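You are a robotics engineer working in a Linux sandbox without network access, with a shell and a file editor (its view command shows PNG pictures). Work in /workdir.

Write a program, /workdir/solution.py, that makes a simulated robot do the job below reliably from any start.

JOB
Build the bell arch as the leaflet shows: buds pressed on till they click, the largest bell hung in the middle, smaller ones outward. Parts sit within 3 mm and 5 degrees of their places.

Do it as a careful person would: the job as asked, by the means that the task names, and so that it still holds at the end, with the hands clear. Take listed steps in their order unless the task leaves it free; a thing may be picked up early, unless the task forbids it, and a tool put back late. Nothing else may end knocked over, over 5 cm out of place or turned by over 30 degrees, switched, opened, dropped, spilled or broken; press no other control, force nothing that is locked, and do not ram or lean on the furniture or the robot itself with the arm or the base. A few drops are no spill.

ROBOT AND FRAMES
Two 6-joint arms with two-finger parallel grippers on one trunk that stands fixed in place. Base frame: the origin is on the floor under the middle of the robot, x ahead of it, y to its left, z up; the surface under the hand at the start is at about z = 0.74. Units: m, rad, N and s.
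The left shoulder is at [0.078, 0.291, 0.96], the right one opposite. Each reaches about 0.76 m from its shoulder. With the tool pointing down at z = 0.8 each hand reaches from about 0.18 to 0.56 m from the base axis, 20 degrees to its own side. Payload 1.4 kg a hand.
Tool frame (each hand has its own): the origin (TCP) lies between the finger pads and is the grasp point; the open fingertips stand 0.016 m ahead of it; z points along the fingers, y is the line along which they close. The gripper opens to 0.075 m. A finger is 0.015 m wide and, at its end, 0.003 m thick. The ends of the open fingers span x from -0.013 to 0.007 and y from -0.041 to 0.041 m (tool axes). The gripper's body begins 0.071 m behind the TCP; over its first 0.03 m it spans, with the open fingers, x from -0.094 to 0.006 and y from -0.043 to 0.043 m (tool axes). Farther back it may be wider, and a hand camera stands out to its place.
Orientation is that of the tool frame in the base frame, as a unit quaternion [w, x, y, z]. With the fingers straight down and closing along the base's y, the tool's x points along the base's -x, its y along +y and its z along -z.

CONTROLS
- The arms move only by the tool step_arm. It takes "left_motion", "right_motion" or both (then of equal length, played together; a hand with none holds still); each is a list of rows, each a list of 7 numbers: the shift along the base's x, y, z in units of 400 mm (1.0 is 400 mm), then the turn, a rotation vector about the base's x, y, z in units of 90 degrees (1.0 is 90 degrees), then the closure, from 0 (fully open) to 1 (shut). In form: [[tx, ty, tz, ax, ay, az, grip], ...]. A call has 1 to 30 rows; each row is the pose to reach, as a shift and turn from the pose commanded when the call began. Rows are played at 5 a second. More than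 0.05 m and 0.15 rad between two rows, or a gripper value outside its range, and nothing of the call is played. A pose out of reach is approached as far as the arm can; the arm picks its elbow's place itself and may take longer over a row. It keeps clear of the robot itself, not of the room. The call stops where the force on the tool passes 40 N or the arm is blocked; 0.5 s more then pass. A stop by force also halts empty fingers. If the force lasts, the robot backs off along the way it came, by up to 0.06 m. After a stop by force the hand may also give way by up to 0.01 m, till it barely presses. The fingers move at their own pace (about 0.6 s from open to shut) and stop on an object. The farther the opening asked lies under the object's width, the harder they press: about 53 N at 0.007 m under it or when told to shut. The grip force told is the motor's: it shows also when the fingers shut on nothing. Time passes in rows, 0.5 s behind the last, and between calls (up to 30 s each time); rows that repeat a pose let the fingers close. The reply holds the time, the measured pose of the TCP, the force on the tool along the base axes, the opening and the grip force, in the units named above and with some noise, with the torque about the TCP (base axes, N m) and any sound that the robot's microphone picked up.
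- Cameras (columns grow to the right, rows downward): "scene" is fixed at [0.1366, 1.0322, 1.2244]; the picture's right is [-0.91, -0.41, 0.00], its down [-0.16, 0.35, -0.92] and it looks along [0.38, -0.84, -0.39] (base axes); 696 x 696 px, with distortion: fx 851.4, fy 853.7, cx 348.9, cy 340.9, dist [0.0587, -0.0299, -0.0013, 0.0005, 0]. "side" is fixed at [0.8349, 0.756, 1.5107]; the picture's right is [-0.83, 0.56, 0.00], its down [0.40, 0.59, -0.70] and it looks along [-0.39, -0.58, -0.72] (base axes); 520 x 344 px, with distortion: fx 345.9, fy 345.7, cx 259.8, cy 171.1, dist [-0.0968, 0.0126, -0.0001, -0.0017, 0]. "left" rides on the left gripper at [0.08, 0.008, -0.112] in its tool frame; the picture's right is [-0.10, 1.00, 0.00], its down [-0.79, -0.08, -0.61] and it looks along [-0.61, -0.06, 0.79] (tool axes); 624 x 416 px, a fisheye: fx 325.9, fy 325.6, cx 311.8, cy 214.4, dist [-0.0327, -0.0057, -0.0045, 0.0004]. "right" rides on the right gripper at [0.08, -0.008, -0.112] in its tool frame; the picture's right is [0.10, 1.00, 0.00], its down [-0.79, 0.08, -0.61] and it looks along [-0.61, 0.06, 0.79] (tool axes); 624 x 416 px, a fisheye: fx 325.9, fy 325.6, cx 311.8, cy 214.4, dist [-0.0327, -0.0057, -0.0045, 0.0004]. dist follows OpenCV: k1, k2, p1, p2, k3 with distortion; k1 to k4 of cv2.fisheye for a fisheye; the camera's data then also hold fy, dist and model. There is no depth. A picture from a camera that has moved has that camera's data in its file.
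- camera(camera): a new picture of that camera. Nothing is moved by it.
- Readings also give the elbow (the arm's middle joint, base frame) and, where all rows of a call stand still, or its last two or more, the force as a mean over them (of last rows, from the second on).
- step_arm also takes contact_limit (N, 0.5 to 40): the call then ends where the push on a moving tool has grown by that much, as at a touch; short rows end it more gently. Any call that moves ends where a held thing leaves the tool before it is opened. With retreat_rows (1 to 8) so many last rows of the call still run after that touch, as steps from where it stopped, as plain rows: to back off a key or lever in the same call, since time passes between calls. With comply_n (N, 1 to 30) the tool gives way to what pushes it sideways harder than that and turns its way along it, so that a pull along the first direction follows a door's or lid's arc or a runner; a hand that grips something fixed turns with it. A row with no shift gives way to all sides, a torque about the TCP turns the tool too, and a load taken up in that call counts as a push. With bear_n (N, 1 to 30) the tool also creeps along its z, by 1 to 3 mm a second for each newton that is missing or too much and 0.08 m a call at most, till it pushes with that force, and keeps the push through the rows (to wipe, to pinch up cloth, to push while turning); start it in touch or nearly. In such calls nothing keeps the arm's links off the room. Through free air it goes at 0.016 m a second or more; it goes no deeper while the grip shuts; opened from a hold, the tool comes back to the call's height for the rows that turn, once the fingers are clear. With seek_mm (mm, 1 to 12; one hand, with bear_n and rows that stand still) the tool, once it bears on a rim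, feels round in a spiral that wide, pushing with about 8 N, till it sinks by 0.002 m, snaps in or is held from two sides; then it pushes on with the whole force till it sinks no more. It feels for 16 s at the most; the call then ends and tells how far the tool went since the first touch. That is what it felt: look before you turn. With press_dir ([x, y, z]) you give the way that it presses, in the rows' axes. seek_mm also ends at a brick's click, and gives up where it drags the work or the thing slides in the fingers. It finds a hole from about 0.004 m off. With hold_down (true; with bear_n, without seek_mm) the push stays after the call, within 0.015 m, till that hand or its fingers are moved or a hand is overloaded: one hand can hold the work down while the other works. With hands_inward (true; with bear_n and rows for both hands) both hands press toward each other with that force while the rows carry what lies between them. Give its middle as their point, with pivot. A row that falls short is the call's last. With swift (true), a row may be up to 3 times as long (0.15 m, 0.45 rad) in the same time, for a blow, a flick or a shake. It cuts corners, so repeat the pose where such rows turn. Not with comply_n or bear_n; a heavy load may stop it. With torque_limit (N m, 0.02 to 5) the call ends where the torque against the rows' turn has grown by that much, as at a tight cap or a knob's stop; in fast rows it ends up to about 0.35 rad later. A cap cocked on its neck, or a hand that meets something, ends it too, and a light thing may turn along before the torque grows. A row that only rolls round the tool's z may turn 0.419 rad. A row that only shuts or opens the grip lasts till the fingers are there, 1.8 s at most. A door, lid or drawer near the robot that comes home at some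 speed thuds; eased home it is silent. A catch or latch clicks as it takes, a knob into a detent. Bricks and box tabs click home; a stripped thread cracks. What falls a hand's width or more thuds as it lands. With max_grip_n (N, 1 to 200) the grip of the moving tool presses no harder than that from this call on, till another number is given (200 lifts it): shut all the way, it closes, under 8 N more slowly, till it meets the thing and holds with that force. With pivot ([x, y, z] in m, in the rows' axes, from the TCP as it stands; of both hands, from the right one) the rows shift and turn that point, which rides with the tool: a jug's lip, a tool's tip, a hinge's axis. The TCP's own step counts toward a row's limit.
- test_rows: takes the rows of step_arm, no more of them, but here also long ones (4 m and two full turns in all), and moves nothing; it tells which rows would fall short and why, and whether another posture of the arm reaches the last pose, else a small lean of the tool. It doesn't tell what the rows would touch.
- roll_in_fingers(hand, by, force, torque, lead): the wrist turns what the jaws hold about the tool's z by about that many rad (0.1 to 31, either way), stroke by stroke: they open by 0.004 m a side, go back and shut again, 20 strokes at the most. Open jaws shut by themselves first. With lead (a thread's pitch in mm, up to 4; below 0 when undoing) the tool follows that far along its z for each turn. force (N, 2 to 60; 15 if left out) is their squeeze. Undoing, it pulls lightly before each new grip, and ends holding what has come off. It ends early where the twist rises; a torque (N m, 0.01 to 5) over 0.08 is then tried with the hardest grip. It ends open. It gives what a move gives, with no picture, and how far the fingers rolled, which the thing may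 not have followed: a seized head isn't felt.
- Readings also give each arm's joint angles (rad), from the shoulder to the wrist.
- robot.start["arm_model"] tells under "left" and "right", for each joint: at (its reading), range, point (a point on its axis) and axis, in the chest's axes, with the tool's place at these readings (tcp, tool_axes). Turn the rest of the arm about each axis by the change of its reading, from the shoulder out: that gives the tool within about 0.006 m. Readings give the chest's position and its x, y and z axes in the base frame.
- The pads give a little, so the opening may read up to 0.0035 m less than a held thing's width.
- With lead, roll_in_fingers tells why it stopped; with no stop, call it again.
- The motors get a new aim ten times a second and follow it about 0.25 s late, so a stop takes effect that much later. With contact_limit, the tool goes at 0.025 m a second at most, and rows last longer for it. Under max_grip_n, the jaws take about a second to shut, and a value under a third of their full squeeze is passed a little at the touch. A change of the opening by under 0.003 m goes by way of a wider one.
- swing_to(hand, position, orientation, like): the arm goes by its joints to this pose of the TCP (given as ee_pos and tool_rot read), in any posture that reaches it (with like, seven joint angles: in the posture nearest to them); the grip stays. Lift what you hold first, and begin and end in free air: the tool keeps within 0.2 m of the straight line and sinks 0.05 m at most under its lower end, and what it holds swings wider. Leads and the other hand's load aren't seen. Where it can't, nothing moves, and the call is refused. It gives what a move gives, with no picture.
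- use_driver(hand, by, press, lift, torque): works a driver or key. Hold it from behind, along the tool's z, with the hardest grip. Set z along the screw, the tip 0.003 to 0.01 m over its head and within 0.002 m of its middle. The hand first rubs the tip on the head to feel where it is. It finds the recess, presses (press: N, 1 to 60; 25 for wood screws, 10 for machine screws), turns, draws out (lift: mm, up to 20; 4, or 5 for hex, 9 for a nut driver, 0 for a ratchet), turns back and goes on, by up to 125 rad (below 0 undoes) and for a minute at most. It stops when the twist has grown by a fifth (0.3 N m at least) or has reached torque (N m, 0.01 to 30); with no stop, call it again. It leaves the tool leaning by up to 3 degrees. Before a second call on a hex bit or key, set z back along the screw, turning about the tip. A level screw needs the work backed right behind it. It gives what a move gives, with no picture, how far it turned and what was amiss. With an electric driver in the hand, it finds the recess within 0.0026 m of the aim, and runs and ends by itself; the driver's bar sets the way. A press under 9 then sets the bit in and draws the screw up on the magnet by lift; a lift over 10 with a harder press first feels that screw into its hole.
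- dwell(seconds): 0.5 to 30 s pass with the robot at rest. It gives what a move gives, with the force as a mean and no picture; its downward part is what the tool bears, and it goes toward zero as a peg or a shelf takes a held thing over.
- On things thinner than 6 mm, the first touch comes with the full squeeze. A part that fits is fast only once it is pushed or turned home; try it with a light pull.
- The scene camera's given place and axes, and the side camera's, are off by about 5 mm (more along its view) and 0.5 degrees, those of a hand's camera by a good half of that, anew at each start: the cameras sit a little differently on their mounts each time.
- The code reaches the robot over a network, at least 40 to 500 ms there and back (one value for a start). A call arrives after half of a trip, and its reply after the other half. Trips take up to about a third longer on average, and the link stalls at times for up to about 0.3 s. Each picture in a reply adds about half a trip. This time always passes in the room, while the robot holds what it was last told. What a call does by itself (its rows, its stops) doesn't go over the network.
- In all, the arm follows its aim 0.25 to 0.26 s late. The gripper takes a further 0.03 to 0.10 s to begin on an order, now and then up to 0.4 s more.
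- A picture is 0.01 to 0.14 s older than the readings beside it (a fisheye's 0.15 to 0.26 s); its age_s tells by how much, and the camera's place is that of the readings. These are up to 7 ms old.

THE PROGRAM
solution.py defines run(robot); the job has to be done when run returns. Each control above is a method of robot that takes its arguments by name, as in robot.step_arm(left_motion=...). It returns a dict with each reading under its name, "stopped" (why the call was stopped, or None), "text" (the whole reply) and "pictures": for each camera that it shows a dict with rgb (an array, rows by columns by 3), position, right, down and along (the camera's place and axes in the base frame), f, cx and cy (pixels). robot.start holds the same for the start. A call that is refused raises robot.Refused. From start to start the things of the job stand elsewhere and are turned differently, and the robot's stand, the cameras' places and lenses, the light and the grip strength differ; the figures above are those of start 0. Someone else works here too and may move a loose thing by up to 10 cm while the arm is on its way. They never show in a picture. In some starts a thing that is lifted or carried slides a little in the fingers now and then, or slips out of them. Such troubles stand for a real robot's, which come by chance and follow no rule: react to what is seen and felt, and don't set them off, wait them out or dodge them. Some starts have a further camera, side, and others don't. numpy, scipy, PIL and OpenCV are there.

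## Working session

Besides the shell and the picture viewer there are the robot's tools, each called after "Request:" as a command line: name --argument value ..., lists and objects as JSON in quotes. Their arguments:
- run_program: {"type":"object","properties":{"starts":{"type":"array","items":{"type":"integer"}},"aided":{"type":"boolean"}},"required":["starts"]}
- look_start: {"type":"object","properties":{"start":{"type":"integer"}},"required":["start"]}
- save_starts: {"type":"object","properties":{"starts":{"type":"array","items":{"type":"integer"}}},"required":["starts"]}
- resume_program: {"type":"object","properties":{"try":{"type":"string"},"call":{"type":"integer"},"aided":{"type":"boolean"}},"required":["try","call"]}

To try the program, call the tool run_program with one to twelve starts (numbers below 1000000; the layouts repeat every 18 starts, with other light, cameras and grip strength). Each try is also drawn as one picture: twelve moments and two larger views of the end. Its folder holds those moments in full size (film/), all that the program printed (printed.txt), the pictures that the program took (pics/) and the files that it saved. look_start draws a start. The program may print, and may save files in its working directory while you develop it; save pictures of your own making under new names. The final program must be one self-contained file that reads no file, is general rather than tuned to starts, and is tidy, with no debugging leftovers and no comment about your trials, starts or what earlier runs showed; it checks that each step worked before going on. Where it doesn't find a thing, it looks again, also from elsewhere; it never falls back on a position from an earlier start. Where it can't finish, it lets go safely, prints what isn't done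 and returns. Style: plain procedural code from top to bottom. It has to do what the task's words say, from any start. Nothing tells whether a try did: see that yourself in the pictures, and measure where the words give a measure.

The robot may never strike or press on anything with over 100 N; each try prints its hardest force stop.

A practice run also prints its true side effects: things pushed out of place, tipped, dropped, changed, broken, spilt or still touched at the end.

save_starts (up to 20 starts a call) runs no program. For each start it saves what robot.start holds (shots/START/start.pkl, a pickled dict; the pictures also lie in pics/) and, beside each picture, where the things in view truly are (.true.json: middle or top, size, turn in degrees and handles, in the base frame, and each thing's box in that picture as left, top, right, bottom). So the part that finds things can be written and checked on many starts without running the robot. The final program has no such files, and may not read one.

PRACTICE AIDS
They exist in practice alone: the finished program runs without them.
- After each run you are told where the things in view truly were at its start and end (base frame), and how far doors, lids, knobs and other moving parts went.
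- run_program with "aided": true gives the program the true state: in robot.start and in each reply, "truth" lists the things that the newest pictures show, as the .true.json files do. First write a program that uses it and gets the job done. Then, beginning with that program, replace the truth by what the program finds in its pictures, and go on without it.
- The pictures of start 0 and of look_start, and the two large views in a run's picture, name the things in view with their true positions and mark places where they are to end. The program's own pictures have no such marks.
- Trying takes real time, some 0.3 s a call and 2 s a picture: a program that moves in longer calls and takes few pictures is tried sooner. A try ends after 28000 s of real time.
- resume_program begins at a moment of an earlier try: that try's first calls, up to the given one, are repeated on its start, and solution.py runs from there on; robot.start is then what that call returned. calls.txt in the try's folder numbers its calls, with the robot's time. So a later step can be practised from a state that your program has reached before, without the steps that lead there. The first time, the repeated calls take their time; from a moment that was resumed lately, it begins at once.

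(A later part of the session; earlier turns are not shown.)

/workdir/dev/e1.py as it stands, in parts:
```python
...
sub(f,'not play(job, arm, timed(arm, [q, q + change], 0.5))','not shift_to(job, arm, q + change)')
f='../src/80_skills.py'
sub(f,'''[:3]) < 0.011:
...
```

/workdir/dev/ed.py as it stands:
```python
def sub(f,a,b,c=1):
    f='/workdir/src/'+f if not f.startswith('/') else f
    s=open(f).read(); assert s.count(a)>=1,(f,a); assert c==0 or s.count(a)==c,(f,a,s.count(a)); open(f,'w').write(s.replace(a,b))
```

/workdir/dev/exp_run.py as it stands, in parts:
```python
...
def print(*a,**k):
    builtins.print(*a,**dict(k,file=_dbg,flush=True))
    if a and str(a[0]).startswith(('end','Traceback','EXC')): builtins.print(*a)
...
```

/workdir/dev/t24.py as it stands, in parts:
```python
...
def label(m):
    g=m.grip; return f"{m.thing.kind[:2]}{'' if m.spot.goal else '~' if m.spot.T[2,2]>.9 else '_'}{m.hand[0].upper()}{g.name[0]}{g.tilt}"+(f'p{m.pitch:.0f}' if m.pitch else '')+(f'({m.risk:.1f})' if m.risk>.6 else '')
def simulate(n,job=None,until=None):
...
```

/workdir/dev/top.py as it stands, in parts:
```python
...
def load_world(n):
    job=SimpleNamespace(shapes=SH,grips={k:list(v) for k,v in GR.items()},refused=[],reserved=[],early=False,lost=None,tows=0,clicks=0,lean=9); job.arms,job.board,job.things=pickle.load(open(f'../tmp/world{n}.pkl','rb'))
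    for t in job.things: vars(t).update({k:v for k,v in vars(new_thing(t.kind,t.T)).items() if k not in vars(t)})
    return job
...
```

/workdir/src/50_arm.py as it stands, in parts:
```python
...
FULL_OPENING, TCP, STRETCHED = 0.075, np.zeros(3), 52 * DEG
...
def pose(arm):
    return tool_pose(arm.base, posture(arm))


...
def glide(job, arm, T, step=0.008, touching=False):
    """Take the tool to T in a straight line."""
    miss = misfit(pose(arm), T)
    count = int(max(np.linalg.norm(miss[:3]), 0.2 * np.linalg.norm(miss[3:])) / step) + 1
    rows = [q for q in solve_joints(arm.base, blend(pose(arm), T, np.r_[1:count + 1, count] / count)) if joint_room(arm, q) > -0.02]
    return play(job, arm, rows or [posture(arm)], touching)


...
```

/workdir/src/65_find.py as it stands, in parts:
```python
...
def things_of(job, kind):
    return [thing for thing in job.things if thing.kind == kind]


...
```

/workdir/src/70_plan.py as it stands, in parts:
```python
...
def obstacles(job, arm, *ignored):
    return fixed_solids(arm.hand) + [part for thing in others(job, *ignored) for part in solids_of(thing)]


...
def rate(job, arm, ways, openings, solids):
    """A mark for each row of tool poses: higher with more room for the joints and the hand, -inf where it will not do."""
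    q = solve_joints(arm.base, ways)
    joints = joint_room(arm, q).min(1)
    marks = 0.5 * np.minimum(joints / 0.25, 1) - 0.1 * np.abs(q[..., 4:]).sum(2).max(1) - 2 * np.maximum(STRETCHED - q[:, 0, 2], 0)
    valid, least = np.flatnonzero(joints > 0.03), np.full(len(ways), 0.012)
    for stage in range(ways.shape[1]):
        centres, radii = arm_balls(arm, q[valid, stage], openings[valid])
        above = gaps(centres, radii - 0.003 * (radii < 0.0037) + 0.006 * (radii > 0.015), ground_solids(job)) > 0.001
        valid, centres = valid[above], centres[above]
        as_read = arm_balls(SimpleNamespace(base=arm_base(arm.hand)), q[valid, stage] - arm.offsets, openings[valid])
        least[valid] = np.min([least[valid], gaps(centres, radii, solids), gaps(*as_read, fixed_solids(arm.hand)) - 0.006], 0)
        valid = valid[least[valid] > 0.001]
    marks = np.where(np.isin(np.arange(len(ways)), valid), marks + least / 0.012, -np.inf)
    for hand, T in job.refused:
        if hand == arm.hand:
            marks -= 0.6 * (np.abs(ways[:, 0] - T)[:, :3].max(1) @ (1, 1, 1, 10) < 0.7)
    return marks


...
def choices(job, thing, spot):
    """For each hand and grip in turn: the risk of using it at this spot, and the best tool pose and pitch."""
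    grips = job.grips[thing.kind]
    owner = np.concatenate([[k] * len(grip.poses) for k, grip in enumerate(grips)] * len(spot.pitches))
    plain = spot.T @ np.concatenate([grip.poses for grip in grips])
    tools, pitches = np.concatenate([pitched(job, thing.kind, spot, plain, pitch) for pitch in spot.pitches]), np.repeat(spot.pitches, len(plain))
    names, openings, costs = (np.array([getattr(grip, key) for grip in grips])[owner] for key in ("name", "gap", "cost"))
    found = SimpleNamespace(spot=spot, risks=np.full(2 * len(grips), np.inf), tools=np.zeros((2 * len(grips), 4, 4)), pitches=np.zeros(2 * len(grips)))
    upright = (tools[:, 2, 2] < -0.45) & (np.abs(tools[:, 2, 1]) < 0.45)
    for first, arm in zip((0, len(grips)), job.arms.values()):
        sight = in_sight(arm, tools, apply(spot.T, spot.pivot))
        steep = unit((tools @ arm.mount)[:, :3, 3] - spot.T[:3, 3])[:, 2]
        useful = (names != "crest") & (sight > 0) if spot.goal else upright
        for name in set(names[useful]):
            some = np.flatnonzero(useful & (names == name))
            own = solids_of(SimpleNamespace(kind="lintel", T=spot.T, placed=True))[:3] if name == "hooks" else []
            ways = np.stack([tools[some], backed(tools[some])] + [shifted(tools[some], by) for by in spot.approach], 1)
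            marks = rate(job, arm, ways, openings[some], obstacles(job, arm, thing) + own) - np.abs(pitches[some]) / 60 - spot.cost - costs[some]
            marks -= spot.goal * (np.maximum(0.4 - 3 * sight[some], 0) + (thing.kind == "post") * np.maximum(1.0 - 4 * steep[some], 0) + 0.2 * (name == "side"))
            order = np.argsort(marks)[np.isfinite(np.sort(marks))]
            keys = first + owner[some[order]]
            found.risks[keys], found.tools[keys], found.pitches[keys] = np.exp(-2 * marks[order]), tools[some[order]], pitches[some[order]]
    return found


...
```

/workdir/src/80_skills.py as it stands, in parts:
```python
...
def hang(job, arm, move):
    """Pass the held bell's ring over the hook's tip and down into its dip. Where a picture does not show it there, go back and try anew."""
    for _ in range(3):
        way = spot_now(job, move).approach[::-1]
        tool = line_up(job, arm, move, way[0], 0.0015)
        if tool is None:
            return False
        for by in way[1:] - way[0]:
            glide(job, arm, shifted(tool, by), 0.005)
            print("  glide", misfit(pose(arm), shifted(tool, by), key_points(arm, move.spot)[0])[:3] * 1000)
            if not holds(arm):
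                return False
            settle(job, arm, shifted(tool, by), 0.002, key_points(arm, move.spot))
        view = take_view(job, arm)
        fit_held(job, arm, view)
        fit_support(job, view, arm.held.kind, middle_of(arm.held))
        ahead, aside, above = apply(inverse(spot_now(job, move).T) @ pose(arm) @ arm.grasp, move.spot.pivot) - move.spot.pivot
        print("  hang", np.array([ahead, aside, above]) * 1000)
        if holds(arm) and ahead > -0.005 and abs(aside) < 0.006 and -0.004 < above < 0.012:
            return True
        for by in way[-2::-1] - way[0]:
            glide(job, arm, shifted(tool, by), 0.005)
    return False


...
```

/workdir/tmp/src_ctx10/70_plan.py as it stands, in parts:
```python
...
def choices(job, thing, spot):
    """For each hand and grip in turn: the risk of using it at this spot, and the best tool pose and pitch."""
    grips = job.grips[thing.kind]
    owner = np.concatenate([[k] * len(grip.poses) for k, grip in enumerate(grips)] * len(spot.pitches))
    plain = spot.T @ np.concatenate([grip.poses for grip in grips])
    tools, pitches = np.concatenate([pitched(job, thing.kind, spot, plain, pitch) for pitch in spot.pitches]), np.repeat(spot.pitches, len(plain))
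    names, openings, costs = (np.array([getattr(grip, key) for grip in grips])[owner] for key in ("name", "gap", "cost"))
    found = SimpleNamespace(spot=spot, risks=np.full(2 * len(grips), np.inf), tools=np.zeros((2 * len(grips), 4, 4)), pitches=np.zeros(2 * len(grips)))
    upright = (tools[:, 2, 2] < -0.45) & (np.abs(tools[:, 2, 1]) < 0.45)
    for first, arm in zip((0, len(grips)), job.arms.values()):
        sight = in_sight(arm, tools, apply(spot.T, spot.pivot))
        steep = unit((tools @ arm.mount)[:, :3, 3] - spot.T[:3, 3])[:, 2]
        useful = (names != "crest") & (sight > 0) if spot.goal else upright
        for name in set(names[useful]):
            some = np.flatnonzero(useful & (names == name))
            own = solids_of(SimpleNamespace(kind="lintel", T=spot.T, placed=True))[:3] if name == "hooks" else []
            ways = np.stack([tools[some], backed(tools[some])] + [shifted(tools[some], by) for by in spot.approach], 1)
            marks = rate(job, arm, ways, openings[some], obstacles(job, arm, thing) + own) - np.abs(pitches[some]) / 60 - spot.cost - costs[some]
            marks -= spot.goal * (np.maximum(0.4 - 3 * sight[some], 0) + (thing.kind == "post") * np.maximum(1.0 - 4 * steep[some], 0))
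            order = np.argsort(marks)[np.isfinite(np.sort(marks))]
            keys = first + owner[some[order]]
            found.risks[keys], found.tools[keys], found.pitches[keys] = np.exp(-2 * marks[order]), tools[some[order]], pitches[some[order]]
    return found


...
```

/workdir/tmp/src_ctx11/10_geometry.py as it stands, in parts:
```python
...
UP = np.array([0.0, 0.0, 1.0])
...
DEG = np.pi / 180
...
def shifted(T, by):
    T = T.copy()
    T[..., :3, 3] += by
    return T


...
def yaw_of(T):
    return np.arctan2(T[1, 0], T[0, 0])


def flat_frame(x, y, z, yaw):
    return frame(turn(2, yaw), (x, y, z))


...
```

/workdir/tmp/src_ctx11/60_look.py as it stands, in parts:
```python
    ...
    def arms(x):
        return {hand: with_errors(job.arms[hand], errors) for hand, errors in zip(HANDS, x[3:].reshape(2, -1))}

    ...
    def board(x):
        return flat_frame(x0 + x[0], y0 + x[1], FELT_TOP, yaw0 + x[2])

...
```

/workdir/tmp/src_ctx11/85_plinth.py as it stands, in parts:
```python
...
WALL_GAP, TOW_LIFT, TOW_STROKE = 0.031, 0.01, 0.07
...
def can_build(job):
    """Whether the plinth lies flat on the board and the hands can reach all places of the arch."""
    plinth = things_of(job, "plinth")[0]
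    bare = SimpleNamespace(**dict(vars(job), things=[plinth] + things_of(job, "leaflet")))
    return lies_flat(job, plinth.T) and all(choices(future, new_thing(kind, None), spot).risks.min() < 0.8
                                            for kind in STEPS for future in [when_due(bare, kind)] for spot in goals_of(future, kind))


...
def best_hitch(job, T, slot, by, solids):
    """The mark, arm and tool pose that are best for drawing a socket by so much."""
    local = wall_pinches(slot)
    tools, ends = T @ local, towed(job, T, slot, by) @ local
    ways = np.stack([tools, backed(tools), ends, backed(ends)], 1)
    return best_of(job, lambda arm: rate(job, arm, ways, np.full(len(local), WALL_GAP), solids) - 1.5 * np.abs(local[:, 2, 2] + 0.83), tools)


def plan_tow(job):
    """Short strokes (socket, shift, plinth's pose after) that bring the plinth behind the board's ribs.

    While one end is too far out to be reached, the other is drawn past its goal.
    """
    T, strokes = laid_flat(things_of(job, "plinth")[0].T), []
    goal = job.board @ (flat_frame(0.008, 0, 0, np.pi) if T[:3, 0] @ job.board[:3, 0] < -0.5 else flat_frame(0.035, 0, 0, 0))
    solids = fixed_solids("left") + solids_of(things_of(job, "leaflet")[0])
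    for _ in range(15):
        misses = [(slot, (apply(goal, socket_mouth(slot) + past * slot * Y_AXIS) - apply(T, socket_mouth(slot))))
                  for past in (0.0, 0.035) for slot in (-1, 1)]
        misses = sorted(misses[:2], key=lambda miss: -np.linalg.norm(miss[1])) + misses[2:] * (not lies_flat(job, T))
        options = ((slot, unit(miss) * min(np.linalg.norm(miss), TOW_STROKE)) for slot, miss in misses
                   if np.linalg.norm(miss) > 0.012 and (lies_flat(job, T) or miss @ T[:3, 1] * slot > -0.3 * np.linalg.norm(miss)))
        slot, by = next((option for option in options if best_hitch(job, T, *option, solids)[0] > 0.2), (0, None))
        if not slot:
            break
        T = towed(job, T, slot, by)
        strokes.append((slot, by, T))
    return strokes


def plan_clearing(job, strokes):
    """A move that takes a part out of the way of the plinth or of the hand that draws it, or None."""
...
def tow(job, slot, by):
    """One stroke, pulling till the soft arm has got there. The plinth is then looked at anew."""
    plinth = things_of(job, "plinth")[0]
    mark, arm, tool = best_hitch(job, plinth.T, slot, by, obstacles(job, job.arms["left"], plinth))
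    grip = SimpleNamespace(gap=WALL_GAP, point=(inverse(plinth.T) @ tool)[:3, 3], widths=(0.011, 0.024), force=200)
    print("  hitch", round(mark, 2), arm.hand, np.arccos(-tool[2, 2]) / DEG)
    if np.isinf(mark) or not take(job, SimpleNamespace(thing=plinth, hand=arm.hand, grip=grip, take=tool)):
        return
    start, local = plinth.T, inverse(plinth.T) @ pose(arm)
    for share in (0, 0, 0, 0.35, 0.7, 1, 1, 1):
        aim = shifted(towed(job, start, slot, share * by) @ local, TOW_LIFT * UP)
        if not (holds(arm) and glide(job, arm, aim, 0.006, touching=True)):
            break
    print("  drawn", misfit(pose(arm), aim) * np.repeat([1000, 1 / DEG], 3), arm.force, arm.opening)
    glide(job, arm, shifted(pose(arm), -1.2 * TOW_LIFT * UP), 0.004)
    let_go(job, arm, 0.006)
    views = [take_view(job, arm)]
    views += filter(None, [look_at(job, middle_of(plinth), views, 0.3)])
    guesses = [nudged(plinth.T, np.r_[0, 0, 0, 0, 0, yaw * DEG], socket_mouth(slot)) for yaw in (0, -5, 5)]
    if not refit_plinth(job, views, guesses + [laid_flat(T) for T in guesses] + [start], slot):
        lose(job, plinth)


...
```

```bash
cd /workdir/dev && cat > e2.py <<'EOF'
from ed import sub
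f='../src/70_plan.py'
sub(f,''' - 0.1 * np.abs(q[..., 4:]).sum(2).max(1) - 2 * np.maximum(STRETCHED - q[:, 0, 2], 0)
''',''' - 0.1 * np.abs(q[..., 4:]).sum(2).max(1)
    stretch = np.maximum(STRETCHED - q[..., 2], 0)
    marks -= stretch[:, 0] + stretch.max(1)
''')
sub(f,'''            marks -= spot.goal * (np.maximum(0.4 - 3 * sight[some], 0) + (thing.kind == "post") * np.maximum(1.0 - 4 * steep[some], 0) + 0.2 * (name == "side"))
''','''            marks -= spot.goal * (np.maximum(0.4 - 3 * sight[some], 0) + (thing.kind == "post") * np.maximum(1.0 - 4 * steep[some], 0))
            marks -= spot.goal * {"side": 0.2, "skirt": 0.4, "rim": 0.4}.get(name, 0)
''')
f='../src/80_skills.py'
sub(f,'abs(aside) < 0.006','abs(aside) < 0.004')
f='../src/85_plinth.py'
sub(f,'''    goal = job.board @ (flat_frame(0.008, 0, 0, np.pi) if T[:3, 0] @ job.board[:3, 0] < -0.5 else flat_frame(0.035, 0, 0, 0))
''','''    aside = np.clip(min((arm.base[1, 3] - job.board[1, 3] for arm in job.arms.values()), key=abs), -0.05, 0.05)
    goal = job.board @ (flat_frame(0.008, aside, 0, np.pi) if T[:3, 0] @ job.board[:3, 0] < -0.5 else flat_frame(0.035, 0, 0, 0))
''')
sub(f,'''    glide(job, arm, shifted(pose(arm), -1.2 * TOW_LIFT * UP), 0.004)
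''','''    glide(job, arm, shifted(pose(arm), np.clip(aim[2, 3] - TOW_LIFT - pose(arm)[2, 3], -1.2 * TOW_LIFT, 0) * UP), 0.004)
''')
EOF
python e2.py; cd ..; ./build.sh dev/exp_run.py; cd dev; cat > t114.py <<'EOF'
from t24 import *
for n in [int(a) for a in sys.argv[1:]]:
    job=load_world(n); out=[]
    for it in range(25):
        strokes=plan_tow(job) if not can_build(job) else []
        if not strokes: break
        m=plan_clearing(job,strokes)
        if m: out.append(label(m)); m.thing.T=m.spot.T; m.thing.moves+=1; continue
        p=things_of(job,'plinth')[0]; mark=best_hitch(job,p.T,*strokes[0][:2],obstacles(job,job.arms['left'],p))[0]
        p.T=strokes[0][2]; out.append(f'tow{strokes[0][0]}[{mark:.1f}]{(p.T[:2,3]*1000).round()}{yaw_of(p.T)/DEG:.0f}')
    print(n,*out,can_build(job)); simulate(n,job)
EOF
(python t114.py 14 2 5 > ../tmp/o1.txt 2>&1 &) ; python t114.py 7 12 > ../tmp/o2.txt 2>&1; sleep 45; cat ../tmp/o1.txt ../tmp/o2.txt; grep -E "tow|rest" ../runs/018_start104/dbg.txt | head -12
```

```text
2461 solution.py
14 po~Lp20 sm~Lr30 tow-1[1.5][559. 196.]-172 tow1[1.3][524. 212.]177 tow-1[1.5][496. 226.]-174 tow1[1.4][477. 223.]180 True
14 17s poLp20 poLp27 liLh16 buLb30 buRb40 laLr20 meLr30p12 me~Rr30(0.7) meLr30p12 smLr30 smLr20 tiLr20 ti~Rr20(0.7) tiLr20
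2 True
2 64s poLp27 poRb58 li~Lc0 liLh16 buLb30 bu_Rs121(1.3) bu~Ls58p14(0.9) buLb30 la_Ls121(1.3) la~Ls72p22(1.1) laLr20 meLr20 me~Rr30(0.6) meLr20 smLr30 smLr20 tiLr20 ti~Rr30(0.8) tiLr20
5 True
5 18s sm~Rr40(0.7) poLp27 poRb58 li~Lc0 liLh35 buRb40 buLb40 laLr30 meLr30 me~Rs30(0.9) meLr30 smRr40 sm~Ls44(0.9) smLr30 tiRr40 tiLr40
7 bu~Lb30p-7 la~Lr30 tow1[1.4][610. 101.]80 tow1[1.4][592. 125.]62 tow1[1.4][566. 162.]47 tow1[1.3][540. 212.]34 tow1[1.4][534. 223.]32 tow-1[1.1][496. 222.]20 tow-1[1.4][460. 214.]8 True
7 25s poLp20 po~Rp40(0.7) poLp27 li~Lc0 liLh35 buLb30 buLb40 laLr30 meLr30 me~Rs79p21(1.1) meLr30 smLr30 smLr30 tiLr30 ti~Rr10 tiRr40
12 True
12 52s me_Lr0(2.3) poLp20 poRb58(0.7) liLh28 buLb30 buLb50 laLr30 meLr30 me~Ls86p28(1.4) meLr30 smLr30 smLr20 tiLr30 tiRr40p-12
#28 t48 r195 post rest left pin 20 p0.0 m0.5 from [443. 311. 839.]
#49 t110 r281 post rest right pin 20 p0.0 m0.5 from [473. -60. 838.]
#68 t139 r334 small rest right ring 30 p0.0 m0.5 from [483.  44. 769.]
#88 t172 tow -1 [-69.4   9.1   0. ] from [591. 157. 757.] 178 0.9
#115 t215 tow 1 [-69.8   4.9   0. ] from [550. 167. 758.] -171 0.0
#144 t267 tow -1 [-35.8   5.9   0. ] from [510. 166. 758.] 178 0.0
#170 t304 tow 1 [-21.8   6.6   0. ] from [488. 167. 758.] -177 0.0
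#546 t953 r1579 medium rest left ring 40 p11.200000000000001 m0.6 from [386. 388. 773.]
#593 t1030 r1705 medium rest right ring 30 p0.0 m0.7 from [ 624. -234.  773.]
#603 t1054 r1741 medium rest right ring 20 p0.0 m0.6 from [ 577. -211.  776.]
#732 t1292 r2041 tiny rest right ring 30 p0.0 m1.1 from [ 524. -212.  769.]
  crest 1.2818401531473584 left [-0.3  0.  -0.9]
```

```bash
cd /workdir && cat src/10_geometry.py src/15_sizes.py src/20_shapes.py
```

```text
from itertools import combinations
from types import SimpleNamespace

import cv2
import numpy as np
from scipy.spatial.transform import Rotation

HANDS = ("left", "right")
SIDE = {"left": 1.0, "right": -1.0}
UP = np.array([0.0, 0.0, 1.0])
MM = 0.001
DEG = np.pi / 180


# ---------------------------------------------------------------- frames

def turn(axis, angle):
    """Rotation matrices about the x, y or z axis (0, 1, 2) for an array of angles."""
    angle = np.asarray(angle, float)
    i, j = (axis + 1) % 3, (axis + 2) % 3
    R = np.zeros(angle.shape + (3, 3))
    R[..., axis, axis] = 1
    R[..., i, i] = R[..., j, j] = np.cos(angle)
    R[..., j, i] = np.sin(angle)
    R[..., i, j] = -np.sin(angle)
    return R


def frame(R=np.eye(3), p=(0.0, 0.0, 0.0)):
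    R, p = np.asarray(R, float), np.asarray(p, float)
    T = np.zeros(np.broadcast_shapes(R.shape[:-2], p.shape[:-1]) + (4, 4))
    T[..., :3, :3], T[..., :3, 3], T[..., 3, 3] = R, p, 1
    return T


def inverse(T):
    return np.linalg.inv(T)


def apply(T, points):
    return np.asarray(points, float) @ T[:3, :3].T + T[:3, 3]


def shifted(T, by):
    T = T.copy()
    T[..., :3, 3] += by
    return T


def unit(v):
    v = np.asarray(v, float)
    return v / (np.linalg.norm(v, axis=-1, keepdims=True) + 1e-12)


def rotation(vector):
    return Rotation.from_rotvec(vector).as_matrix()


def rotvec(R):
    return Rotation.from_matrix(R).as_rotvec()


def wrap(angle, period=2 * np.pi):
    return (angle + period / 2) % period - period / 2


def yaw_of(T):
    return np.arctan2(T[1, 0], T[0, 0])


def flat_frame(x, y, z, yaw):
    return frame(turn(2, yaw), (x, y, z))


def blend(A, B, share):
    """Poses between A and B, for an array of shares."""
    share = np.asarray(share, float)[:, None]
    R = rotation(share * rotvec(B[:3, :3] @ A[:3, :3].T)) @ A[:3, :3]
    return frame(R, A[:3, 3] + share * (B[:3, 3] - A[:3, 3]))


# ---------------------------------------------------------------- kinematics

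TOOL_DOWN = np.diag([-1.0, 1.0, -1.0])
WRIST_TO_TCP = np.array([0.044, 0.0, 0.1663])
JOINT_LOW = np.array([-2.2, -1.53, 0.42, -1.53, -1.53, -2.05])
JOINT_HIGH = np.array([2.2, 2.05, 3.0, 1.53, 1.53, 2.05])


def arm_base(hand):
    return frame(p=(0.06, 0.3 * SIDE[hand], 0.96))


def links(base, q):
    """Shoulder, elbow, fourth joint and wrist, the axes of the fourth link, and the tool's pose."""
    q = np.asarray(q, float)
    A = base[:3, :3] @ turn(2, q[..., 0])
    shoulder = base[:3, 3] + A @ [0.02, 0, 0]
    elbow = shoulder + A @ turn(1, q[..., 1]) @ [0, 0, 0.264]
    fourth = elbow + A @ turn(1, q[..., 1] + q[..., 2] - np.pi / 2) @ [0.245, 0, 0.06]
    B = A @ turn(1, q[..., 1] + q[..., 2] + q[..., 3] - np.pi)
    wrist = fourth + B @ [0, 0, -0.074]
    R = B @ turn(0, q[..., 4]) @ turn(2, q[..., 5]) @ TOOL_DOWN
    return shoulder, elbow, fourth, wrist, B, frame(R, wrist + R @ WRIST_TO_TCP)


def tool_pose(base, q):
    return links(base, q)[-1]


def solve_joints(base, T):
    """Joint angles for an array of tool poses; NaN where the arm is too short."""
    T = inverse(base) @ T
    R = T[..., :3, :3]
    w = T[..., :3, 3] - R @ WRIST_TO_TCP
    heading = np.arctan2(w[..., 1], w[..., 0])
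    M = turn(2, -heading) @ R @ TOOL_DOWN
    pitch = np.arctan2(M[..., 0, 2], M[..., 2, 2])
    out = np.hypot(w[..., 0], w[..., 1]) - 0.02 + 0.074 * np.sin(pitch)
    up = w[..., 2] + 0.074 * np.cos(pitch)
    upper, fore = 0.264, np.hypot(0.245, 0.06)
    cosine = (out ** 2 + up ** 2 - upper ** 2 - fore ** 2) / (2 * upper * fore)
    bend = np.arccos(np.where(np.abs(cosine) <= 1, cosine, np.nan))
    lean = np.arctan2(out, up) - np.arctan2(fore * np.sin(bend), upper + fore * np.cos(bend))
    elbow = bend + np.arctan2(0.06, 0.245)
    return np.stack([heading, lean, elbow, pitch + np.pi - lean - elbow,
                     np.arcsin(np.clip(-M[..., 1, 2], -1, 1)), np.arctan2(M[..., 1, 0], M[..., 1, 1])], -1)


def joint_room(arm, q):
    """How far the tightest joint is from its end; negative where the pose is out of reach."""
    low, high = JOINT_LOW + np.maximum(arm.offsets, 0), JOINT_HIGH + np.minimum(arm.offsets, 0)
    return np.nan_to_num(np.minimum(q - low, high - q).min(-1), nan=-1.0)


def tool_axes(yaw, tilt, roll=0.0):
    """Tool axes: heading yaw, fingers tilted forward from straight down, then rolled about themselves."""
    return turn(2, yaw) @ turn(1, -np.asarray(tilt, float)) @ turn(2, roll) @ TOOL_DOWN


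def gravity_torques(q):
    """Rough torques of the arm's own weight about its joints."""
    shoulder, elbow, fourth, wrist, B, T = links(frame(), q)
    side = turn(2, q[0])[:, 1]
    joints = [(shoulder, side), (elbow, side), (fourth, side), (wrist, B[:, 0])]
    masses = [(1.2, (shoulder + elbow) / 2), (1.0, (elbow + fourth) / 2), (0.45, (fourth + wrist) / 2),
              (1.1, wrist + 0.06 * T[:3, 2])]
    torques = np.zeros(6)
    for j, (point, axis) in enumerate(joints):
        moment = sum(mass * (centre - point) for mass, centre in masses[j:])
        torques[j + 1] = 9.81 * (moment[0] * axis[1] - moment[1] * axis[0])
    return torques


# ---------------------------------------------------------------- sizes of the kit (in mm)

BELLS = {"large": (21.5, 61), "medium": (18, 55.2), "small": (15, 50), "tiny": (12, 44.9)}
BELL_SKIRT = [(1, 0), (0.912, 0.1), (0.802, 0.28), (0.72, 0.5), (0.649, 0.72), (0.508, 0.85), (0.305, 0.95)]
BELL_HEAD, BELL_NECK, RING_RADIUS, RING_WIRE = 23.6, 3.7, 9.5, 1.77
BUD_PROFILE = [(0, 0), (10.7, 0), (10.7, 12.5), (6.6, 15.2), (10.2, 21.1), (8.9, 28), (2.9, 35.4), (1, 41), (0, 41)]
POST_PROFILE = [(0, 0), (7.75, 0), (7.75, 19.3), (14.7, 19.3), (15, 29), (9.9, 33.4), (12.9, 45.5), (13.2, 55.7), (9.9, 88), (8.7, 117),
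                (12.8, 122), (8.6, 127.6), (13.4, 135.7), (14, 144.4), (4.8, 144.4), (4.7, 176.4), (3.5, 178.5), (0, 178.5)]
POST_BAND = (19.4, 27.5)
PLINTH_STEP, PLINTH_TOP, SOCKET_X, SOCKET_RADIUS, SPAN = 13.4, (85.8, 375.6), 18.0, 8.1, 165.0
BAR, BORE_RADIUS, CREST_X = (21.8, 21.7), 5.2, (2.7, 10.0)
CREST = [(0, 63.3), (10, 58.2), (20.4, 53.4), (29.5, 47.7), (40.1, 40.4), (54.5, 43.2), (63.6, 42.1), (79.8, 39.7), (89.2, 34.1),
         (95.9, 30.6), (110.5, 34.4), (128.3, 30), (133.6, 25)]
HOOK, HOOK_PITCH, HOOK_WIRE = [(-11, 13.5), (-29.5, 13.5), (-38.5, 7.8), (-48.1, 14.9)], 43.0, 1.75
SHOULDER, HUNG_RING, ENTRY = 145.1, 10.5, {"post": 19.0, "lintel": 33.7, "bud": 12.0}
STEADY_TILT = {"lintel": 30, "bud": 18, "large": 30, "medium": 28, "small": 26, "tiny": 24}
LEAFLET, RIB = (420.0, 134.0, 265.0, 193.0), (-65.5, 100.0, 30.0, 10.0, 9.0)
TABLE_TOP, FELT_TOP, STAND = 0.74, 0.758, (324.0, 960.0, 805.0, 865.0)
FELT_HALF, CUP = (154.5, 424.7), (100.3, 260.2, 40.0, 12.6, 8.1)
FINGER_OUTER = [(6.4, 0, 16), (6.4, 2.63, 16), (6.4, 7.55, -10.9), (6.4, 18.8, -38), (6.4, 25, -50), (6.4, 25, -66)]
FINGER_INNER = [(6.4, 0, 16), (-4.5, 0, 16), (-14, 0, 6), (-28.9, 0.87, -10), (-44, 1.8, -28), (-92, 2, -48), (-92, 2, -66)]


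# ---------------------------------------------------------------- shapes of the parts (in mm)
# A shape lists the edges that a camera can see of it and a grid of the space that it fills.
# Long things have y along their length and x away from the viewer; turned things have z as their axis.

WOOD, BRASS, FELT, DARK, GREY, CREASE, PAPER = range(7)
X_AXIS, Y_AXIS = np.eye(3)[:2]


def along(points, step=1.0):
    """Points spaced along a polyline, with its direction at each."""
    points = np.asarray(points, float)
    spots, ways = [], []
    for a, b in zip(points[:-1], points[1:]):
        count = max(int(round(np.linalg.norm(b - a) / step)), 1)
        spots.append(a + (np.arange(count)[:, None] + 0.5) / count * (b - a))
        ways.append(np.tile(unit(b - a), (count, 1)))
    return np.vstack(spots), np.vstack(ways)


def edge(spots, ways, face_a, face_b, stuff, inner=CREASE, outward=None):
    """An edge between two faces. stuff lies inside it where it is an outline, inner where both faces show."""
    outward = np.add(face_a, face_b) if outward is None else outward
    columns = [np.broadcast_to(c, (len(spots), np.shape(c)[-1])) for c in (spots, ways, face_a, face_b, outward, [stuff, inner])]
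    return {"edges": np.hstack(columns)}


def circle(radius, count):
    angle = np.arange(count) * 2 * np.pi / count
    out = np.c_[np.cos(angle), np.sin(angle), np.zeros(count)]
    return radius * out, out, np.cross(UP, out)


def lathe(profile, stuff):
    """A turned body from its (radius, height) corners."""
    profile = np.array(profile, float)
    spots, ways = along(profile, 0.8)
    normals = unit(np.diff(profile, axis=0)[:, ::-1] * [1, -1])
    pieces = [{"cones": np.c_[spots, ways[:, 1], -ways[:, 0], np.full(len(spots), stuff)],
               "fills": [lambda p, grow: (np.hypot(p[..., 0], p[..., 1]) < np.interp(p[..., 2], *profile[1:-1, ::-1].T) + grow)
                         & (np.abs(p[..., 2] - profile[[0, -1], 1].mean()) < np.ptp(profile[:, 1]) / 2 + grow)]}]
    for (radius, height), a, b in zip(profile[1:-1], normals[:-1], normals[1:]):
        if a[0] * b[1] - a[1] * b[0] > 0:
            ring, out, way = circle(radius, int(7 * radius) + 6)
            pieces.append(edge(ring + height * UP, way, a[0] * out + a[1] * UP, b[0] * out + b[1] * UP, stuff,
                               CREASE if a @ b < 0.5 and stuff == WOOD else -1))
    return pieces


def wire(points, radius):
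    spots, ways = along(points, 0.8)
    return [{"wires": np.c_[spots, ways, np.full(len(spots), radius)],
             "balls": np.c_[spots, np.full(len(spots), radius)]}]


def slab(front, back, top, bottom):
    """A wooden slab between two values of x, with a flat underside and an upper outline of (y, z) corners."""
    top = np.array(top, float)
    corners = np.vstack([[top[0, 0], bottom], top, [top[-1, 0], bottom], [top[0, 0], bottom]])
    normals = np.c_[np.zeros(len(corners) - 1), unit(np.diff(corners, axis=0)[:, ::-1] * [-1, 1])]
    pieces = [{"fills": [lambda p, grow: (np.abs(p[..., 0] - (front + back) / 2) < (back - front) / 2 + grow)
                         & (np.abs(p[..., 1] - top[[0, -1], 0].mean()) < np.ptp(top[:, 0]) / 2 + grow)
                         & (p[..., 2] > bottom - 0.6) & (p[..., 2] < np.interp(p[..., 1], *top.T) + grow)]}]
    for k, normal in enumerate(normals):
        for x, face in ((front, -X_AXIS), (back, X_AXIS)):
            pieces.append(edge(*along([(x, *corners[k]), (x, *corners[k + 1])], 1.5), face, normal, WOOD))
        if normal @ normals[k - 1] < 0.3:
            pieces.append(edge(*along([(front, *corners[k]), (back, *corners[k])]), normal, normals[k - 1], WOOD))
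    return pieces


def block(x, y, length_x, length_y, bottom, top):
    return slab(x - length_x / 2, x + length_x / 2, [(y - length_y / 2, top), (y + length_y / 2, top)], bottom)


def hole(centre, radius):
    ring, out, way = circle(radius, 48)
    return [edge(ring + centre, way, UP, UP, DARK, DARK, out)]


def build(pieces, grid=True):
    shape = {}
    for key, width, lengths in (("edges", 17, [0, 1, 2]), ("cones", 5, [0, 1]), ("wires", 7, [0, 1, 2, 6])):
        shape[key] = np.vstack([np.zeros((0, width))] + [piece[key] for piece in pieces if key in piece])
        shape[key][:, lengths] *= MM
    if grid:
        spots = np.vstack([shape["edges"][:, :3], shape["wires"][:, :3]]) / MM
        low, high = np.floor(spots.min(0)) - 4, np.ceil(spots.max(0)) + 4
        cell = float(np.ceil((np.prod(high - low) / 3e6) ** 0.5))
        cells = np.stack(np.meshgrid(*[np.arange(a, b + 1, cell, dtype=np.float32) for a, b in zip(low, high)], indexing="ij"), -1)
        filled = np.zeros(cells.shape[:3], np.uint8)
        for level, grow in ((1, 1.5), (2, -0.9 * cell)):
            for piece in pieces:
                for fill in piece.get("fills", []):
                    filled[fill(cells, grow)] = level
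                for ball in piece.get("balls", []):
                    near = tuple(slice(max(c - 4, 0), c + 5) for c in np.round((ball[:3] - low) / cell).astype(int))
                    filled[near][np.linalg.norm(cells[near] - ball[:3], axis=-1) < ball[3] + grow] = level
        shape.update(grid=filled, low=low * MM, high=high * MM, cell=cell * MM)
        core = cells[filled == 2]
        shape["core"] = core[np.random.default_rng(0).integers(len(core), size=60)] * MM if len(core) else None
        shape["area"] = (len(core) * cell ** 3) ** (2 / 3)
    spots = np.vstack([shape["edges"][:, :3], shape["wires"][:, :3]]
                      + [circle(radius, 8)[0] + height * UP for radius, height in shape["cones"][::8, :2]])
    spacing = 0.006 + 0.03 * np.ptp(spots, axis=0).max()
    shape["spots"], shape["skin"] = spots, spots[np.unique(spots // spacing, axis=0, return_index=True)[1]]
    return shape


def bell_pieces(radius, height):
    body = height - BELL_HEAD
    skirt = [(radius * r, body * z) for r, z in BELL_SKIRT]
    ring = circle(RING_RADIUS, 36)[0][:, [2, 0, 1]] + (height - RING_RADIUS - RING_WIRE) * UP
    return (lathe([(0, 0)] + skirt + [(BELL_NECK, body), (BELL_NECK, body + 3.5), (0, body + 3.5)], BRASS)
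            + wire(np.vstack([ring, ring[:1]]), RING_WIRE))


def post_pieces():
    pieces = lathe(POST_PROFILE, WOOD)
    for height, outward in ((POST_BAND[0], -UP), (POST_BAND[1], UP)):
        ring, out, way = circle(POST_PROFILE[3][0], 80)
        pieces.append(edge(ring + height * UP, way, out, out, BRASS, BRASS, outward))
    return pieces


def plinth_pieces():
    return (block(0, 0, 99.7, 389.4, 0, PLINTH_STEP) + block(0, 0, *PLINTH_TOP, PLINTH_STEP, 35)
            + [piece for side in (-1, 1) for piece in hole((SOCKET_X, side * SPAN, 35), SOCKET_RADIUS)])


def lintel_pieces():
    crest = [(-y, z) for y, z in CREST[::-1]] + CREST[1:]
    pieces = block(0, 0, BAR[0], 370, 0, BAR[1]) + slab(*CREST_X, crest, BAR[1])
    for side in (-1, 1):
        pieces += hole((0, side * SPAN, BAR[1]), BORE_RADIUS)
    for k in range(-3, 4):
        pieces += wire([(x, k * HOOK_PITCH, z) for x, z in HOOK], HOOK_WIRE)
    return pieces


def board_pieces():
    x, y = FELT_HALF
    corners = np.array([(-x, -y, 0), (x, -y, 0), (x, y, 0), (-x, y, 0), (-x, -y, 0)])
    spots, ways = along(corners, 2.0)
    pieces = [edge(spots, ways, UP, UP, FELT, FELT, np.cross(ways, UP))]
    for side in (-1, 1):
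        pieces += block(CUP[0], side * CUP[1], CUP[2], CUP[2], 0, CUP[3]) + hole((CUP[0], side * CUP[1], CUP[3]), CUP[4])
    return pieces


def leaflet_pieces():
    """The card that leans back from its front edge, which lies along y."""
    half, run, height = LEAFLET[0] / 2, LEAFLET[1], LEAFLET[2]
    spots, ways = along([(run, half, height), (0, half, 0), (0, -half, 0), (run, -half, height)], 4.0)
    face = unit((-height, 0, run))
    return [edge(spots, ways, face, face, PAPER, PAPER, np.cross(ways, face)),
            {"fills": [lambda p, grow: (p[..., 0] > p[..., 2] * run / height + 2) & (np.abs(p[..., 1]) < half + grow)]}]


def finger_pieces(side):
    """One finger, its inner face at y = 0."""
    pieces = []
    for points, outward in ((FINGER_OUTER, (0.3, 1, 0.6)), (FINGER_INNER, (0, -1, 0.3))):
        corners, outward = np.array(points) * [1, side, 1], np.array(outward) * [1, side, 1]
        pieces += [edge(*along(corners[:-2]), X_AXIS, -X_AXIS, GREY, GREY, outward), edge(*along(corners[-3:]), UP, UP, -1, -1)]
    heights, thick = np.array(FINGER_OUTER)[:0:-1, [2, 1]].T
    depths, back = np.array(FINGER_INNER)[:0:-1, [2, 0]].T
    pieces.append({"fills": [lambda p, grow: (side * p[..., 1] > -grow) & (side * p[..., 1] < np.interp(p[..., 2], heights, thick) + grow)
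                             & (p[..., 0] < 6.4 + grow) & (p[..., 0] > np.interp(p[..., 2], depths, back) - grow) & (p[..., 2] < 16 + grow)]})
    return pieces


def make_shapes():
    shapes = {kind: build(bell_pieces(*size)) for kind, size in BELLS.items()}
    shapes.update(post=build(post_pieces()), bud=build(lathe(BUD_PROFILE, BRASS)), plinth=build(plinth_pieces()),
                  lintel=build(lintel_pieces()), board=build(board_pieces()), leaflet=build(leaflet_pieces()),
                  finger_a=build(finger_pieces(1)), finger_b=build(finger_pieces(-1)), stand=build(block(0, 0, *STAND)))
    return shapes
```

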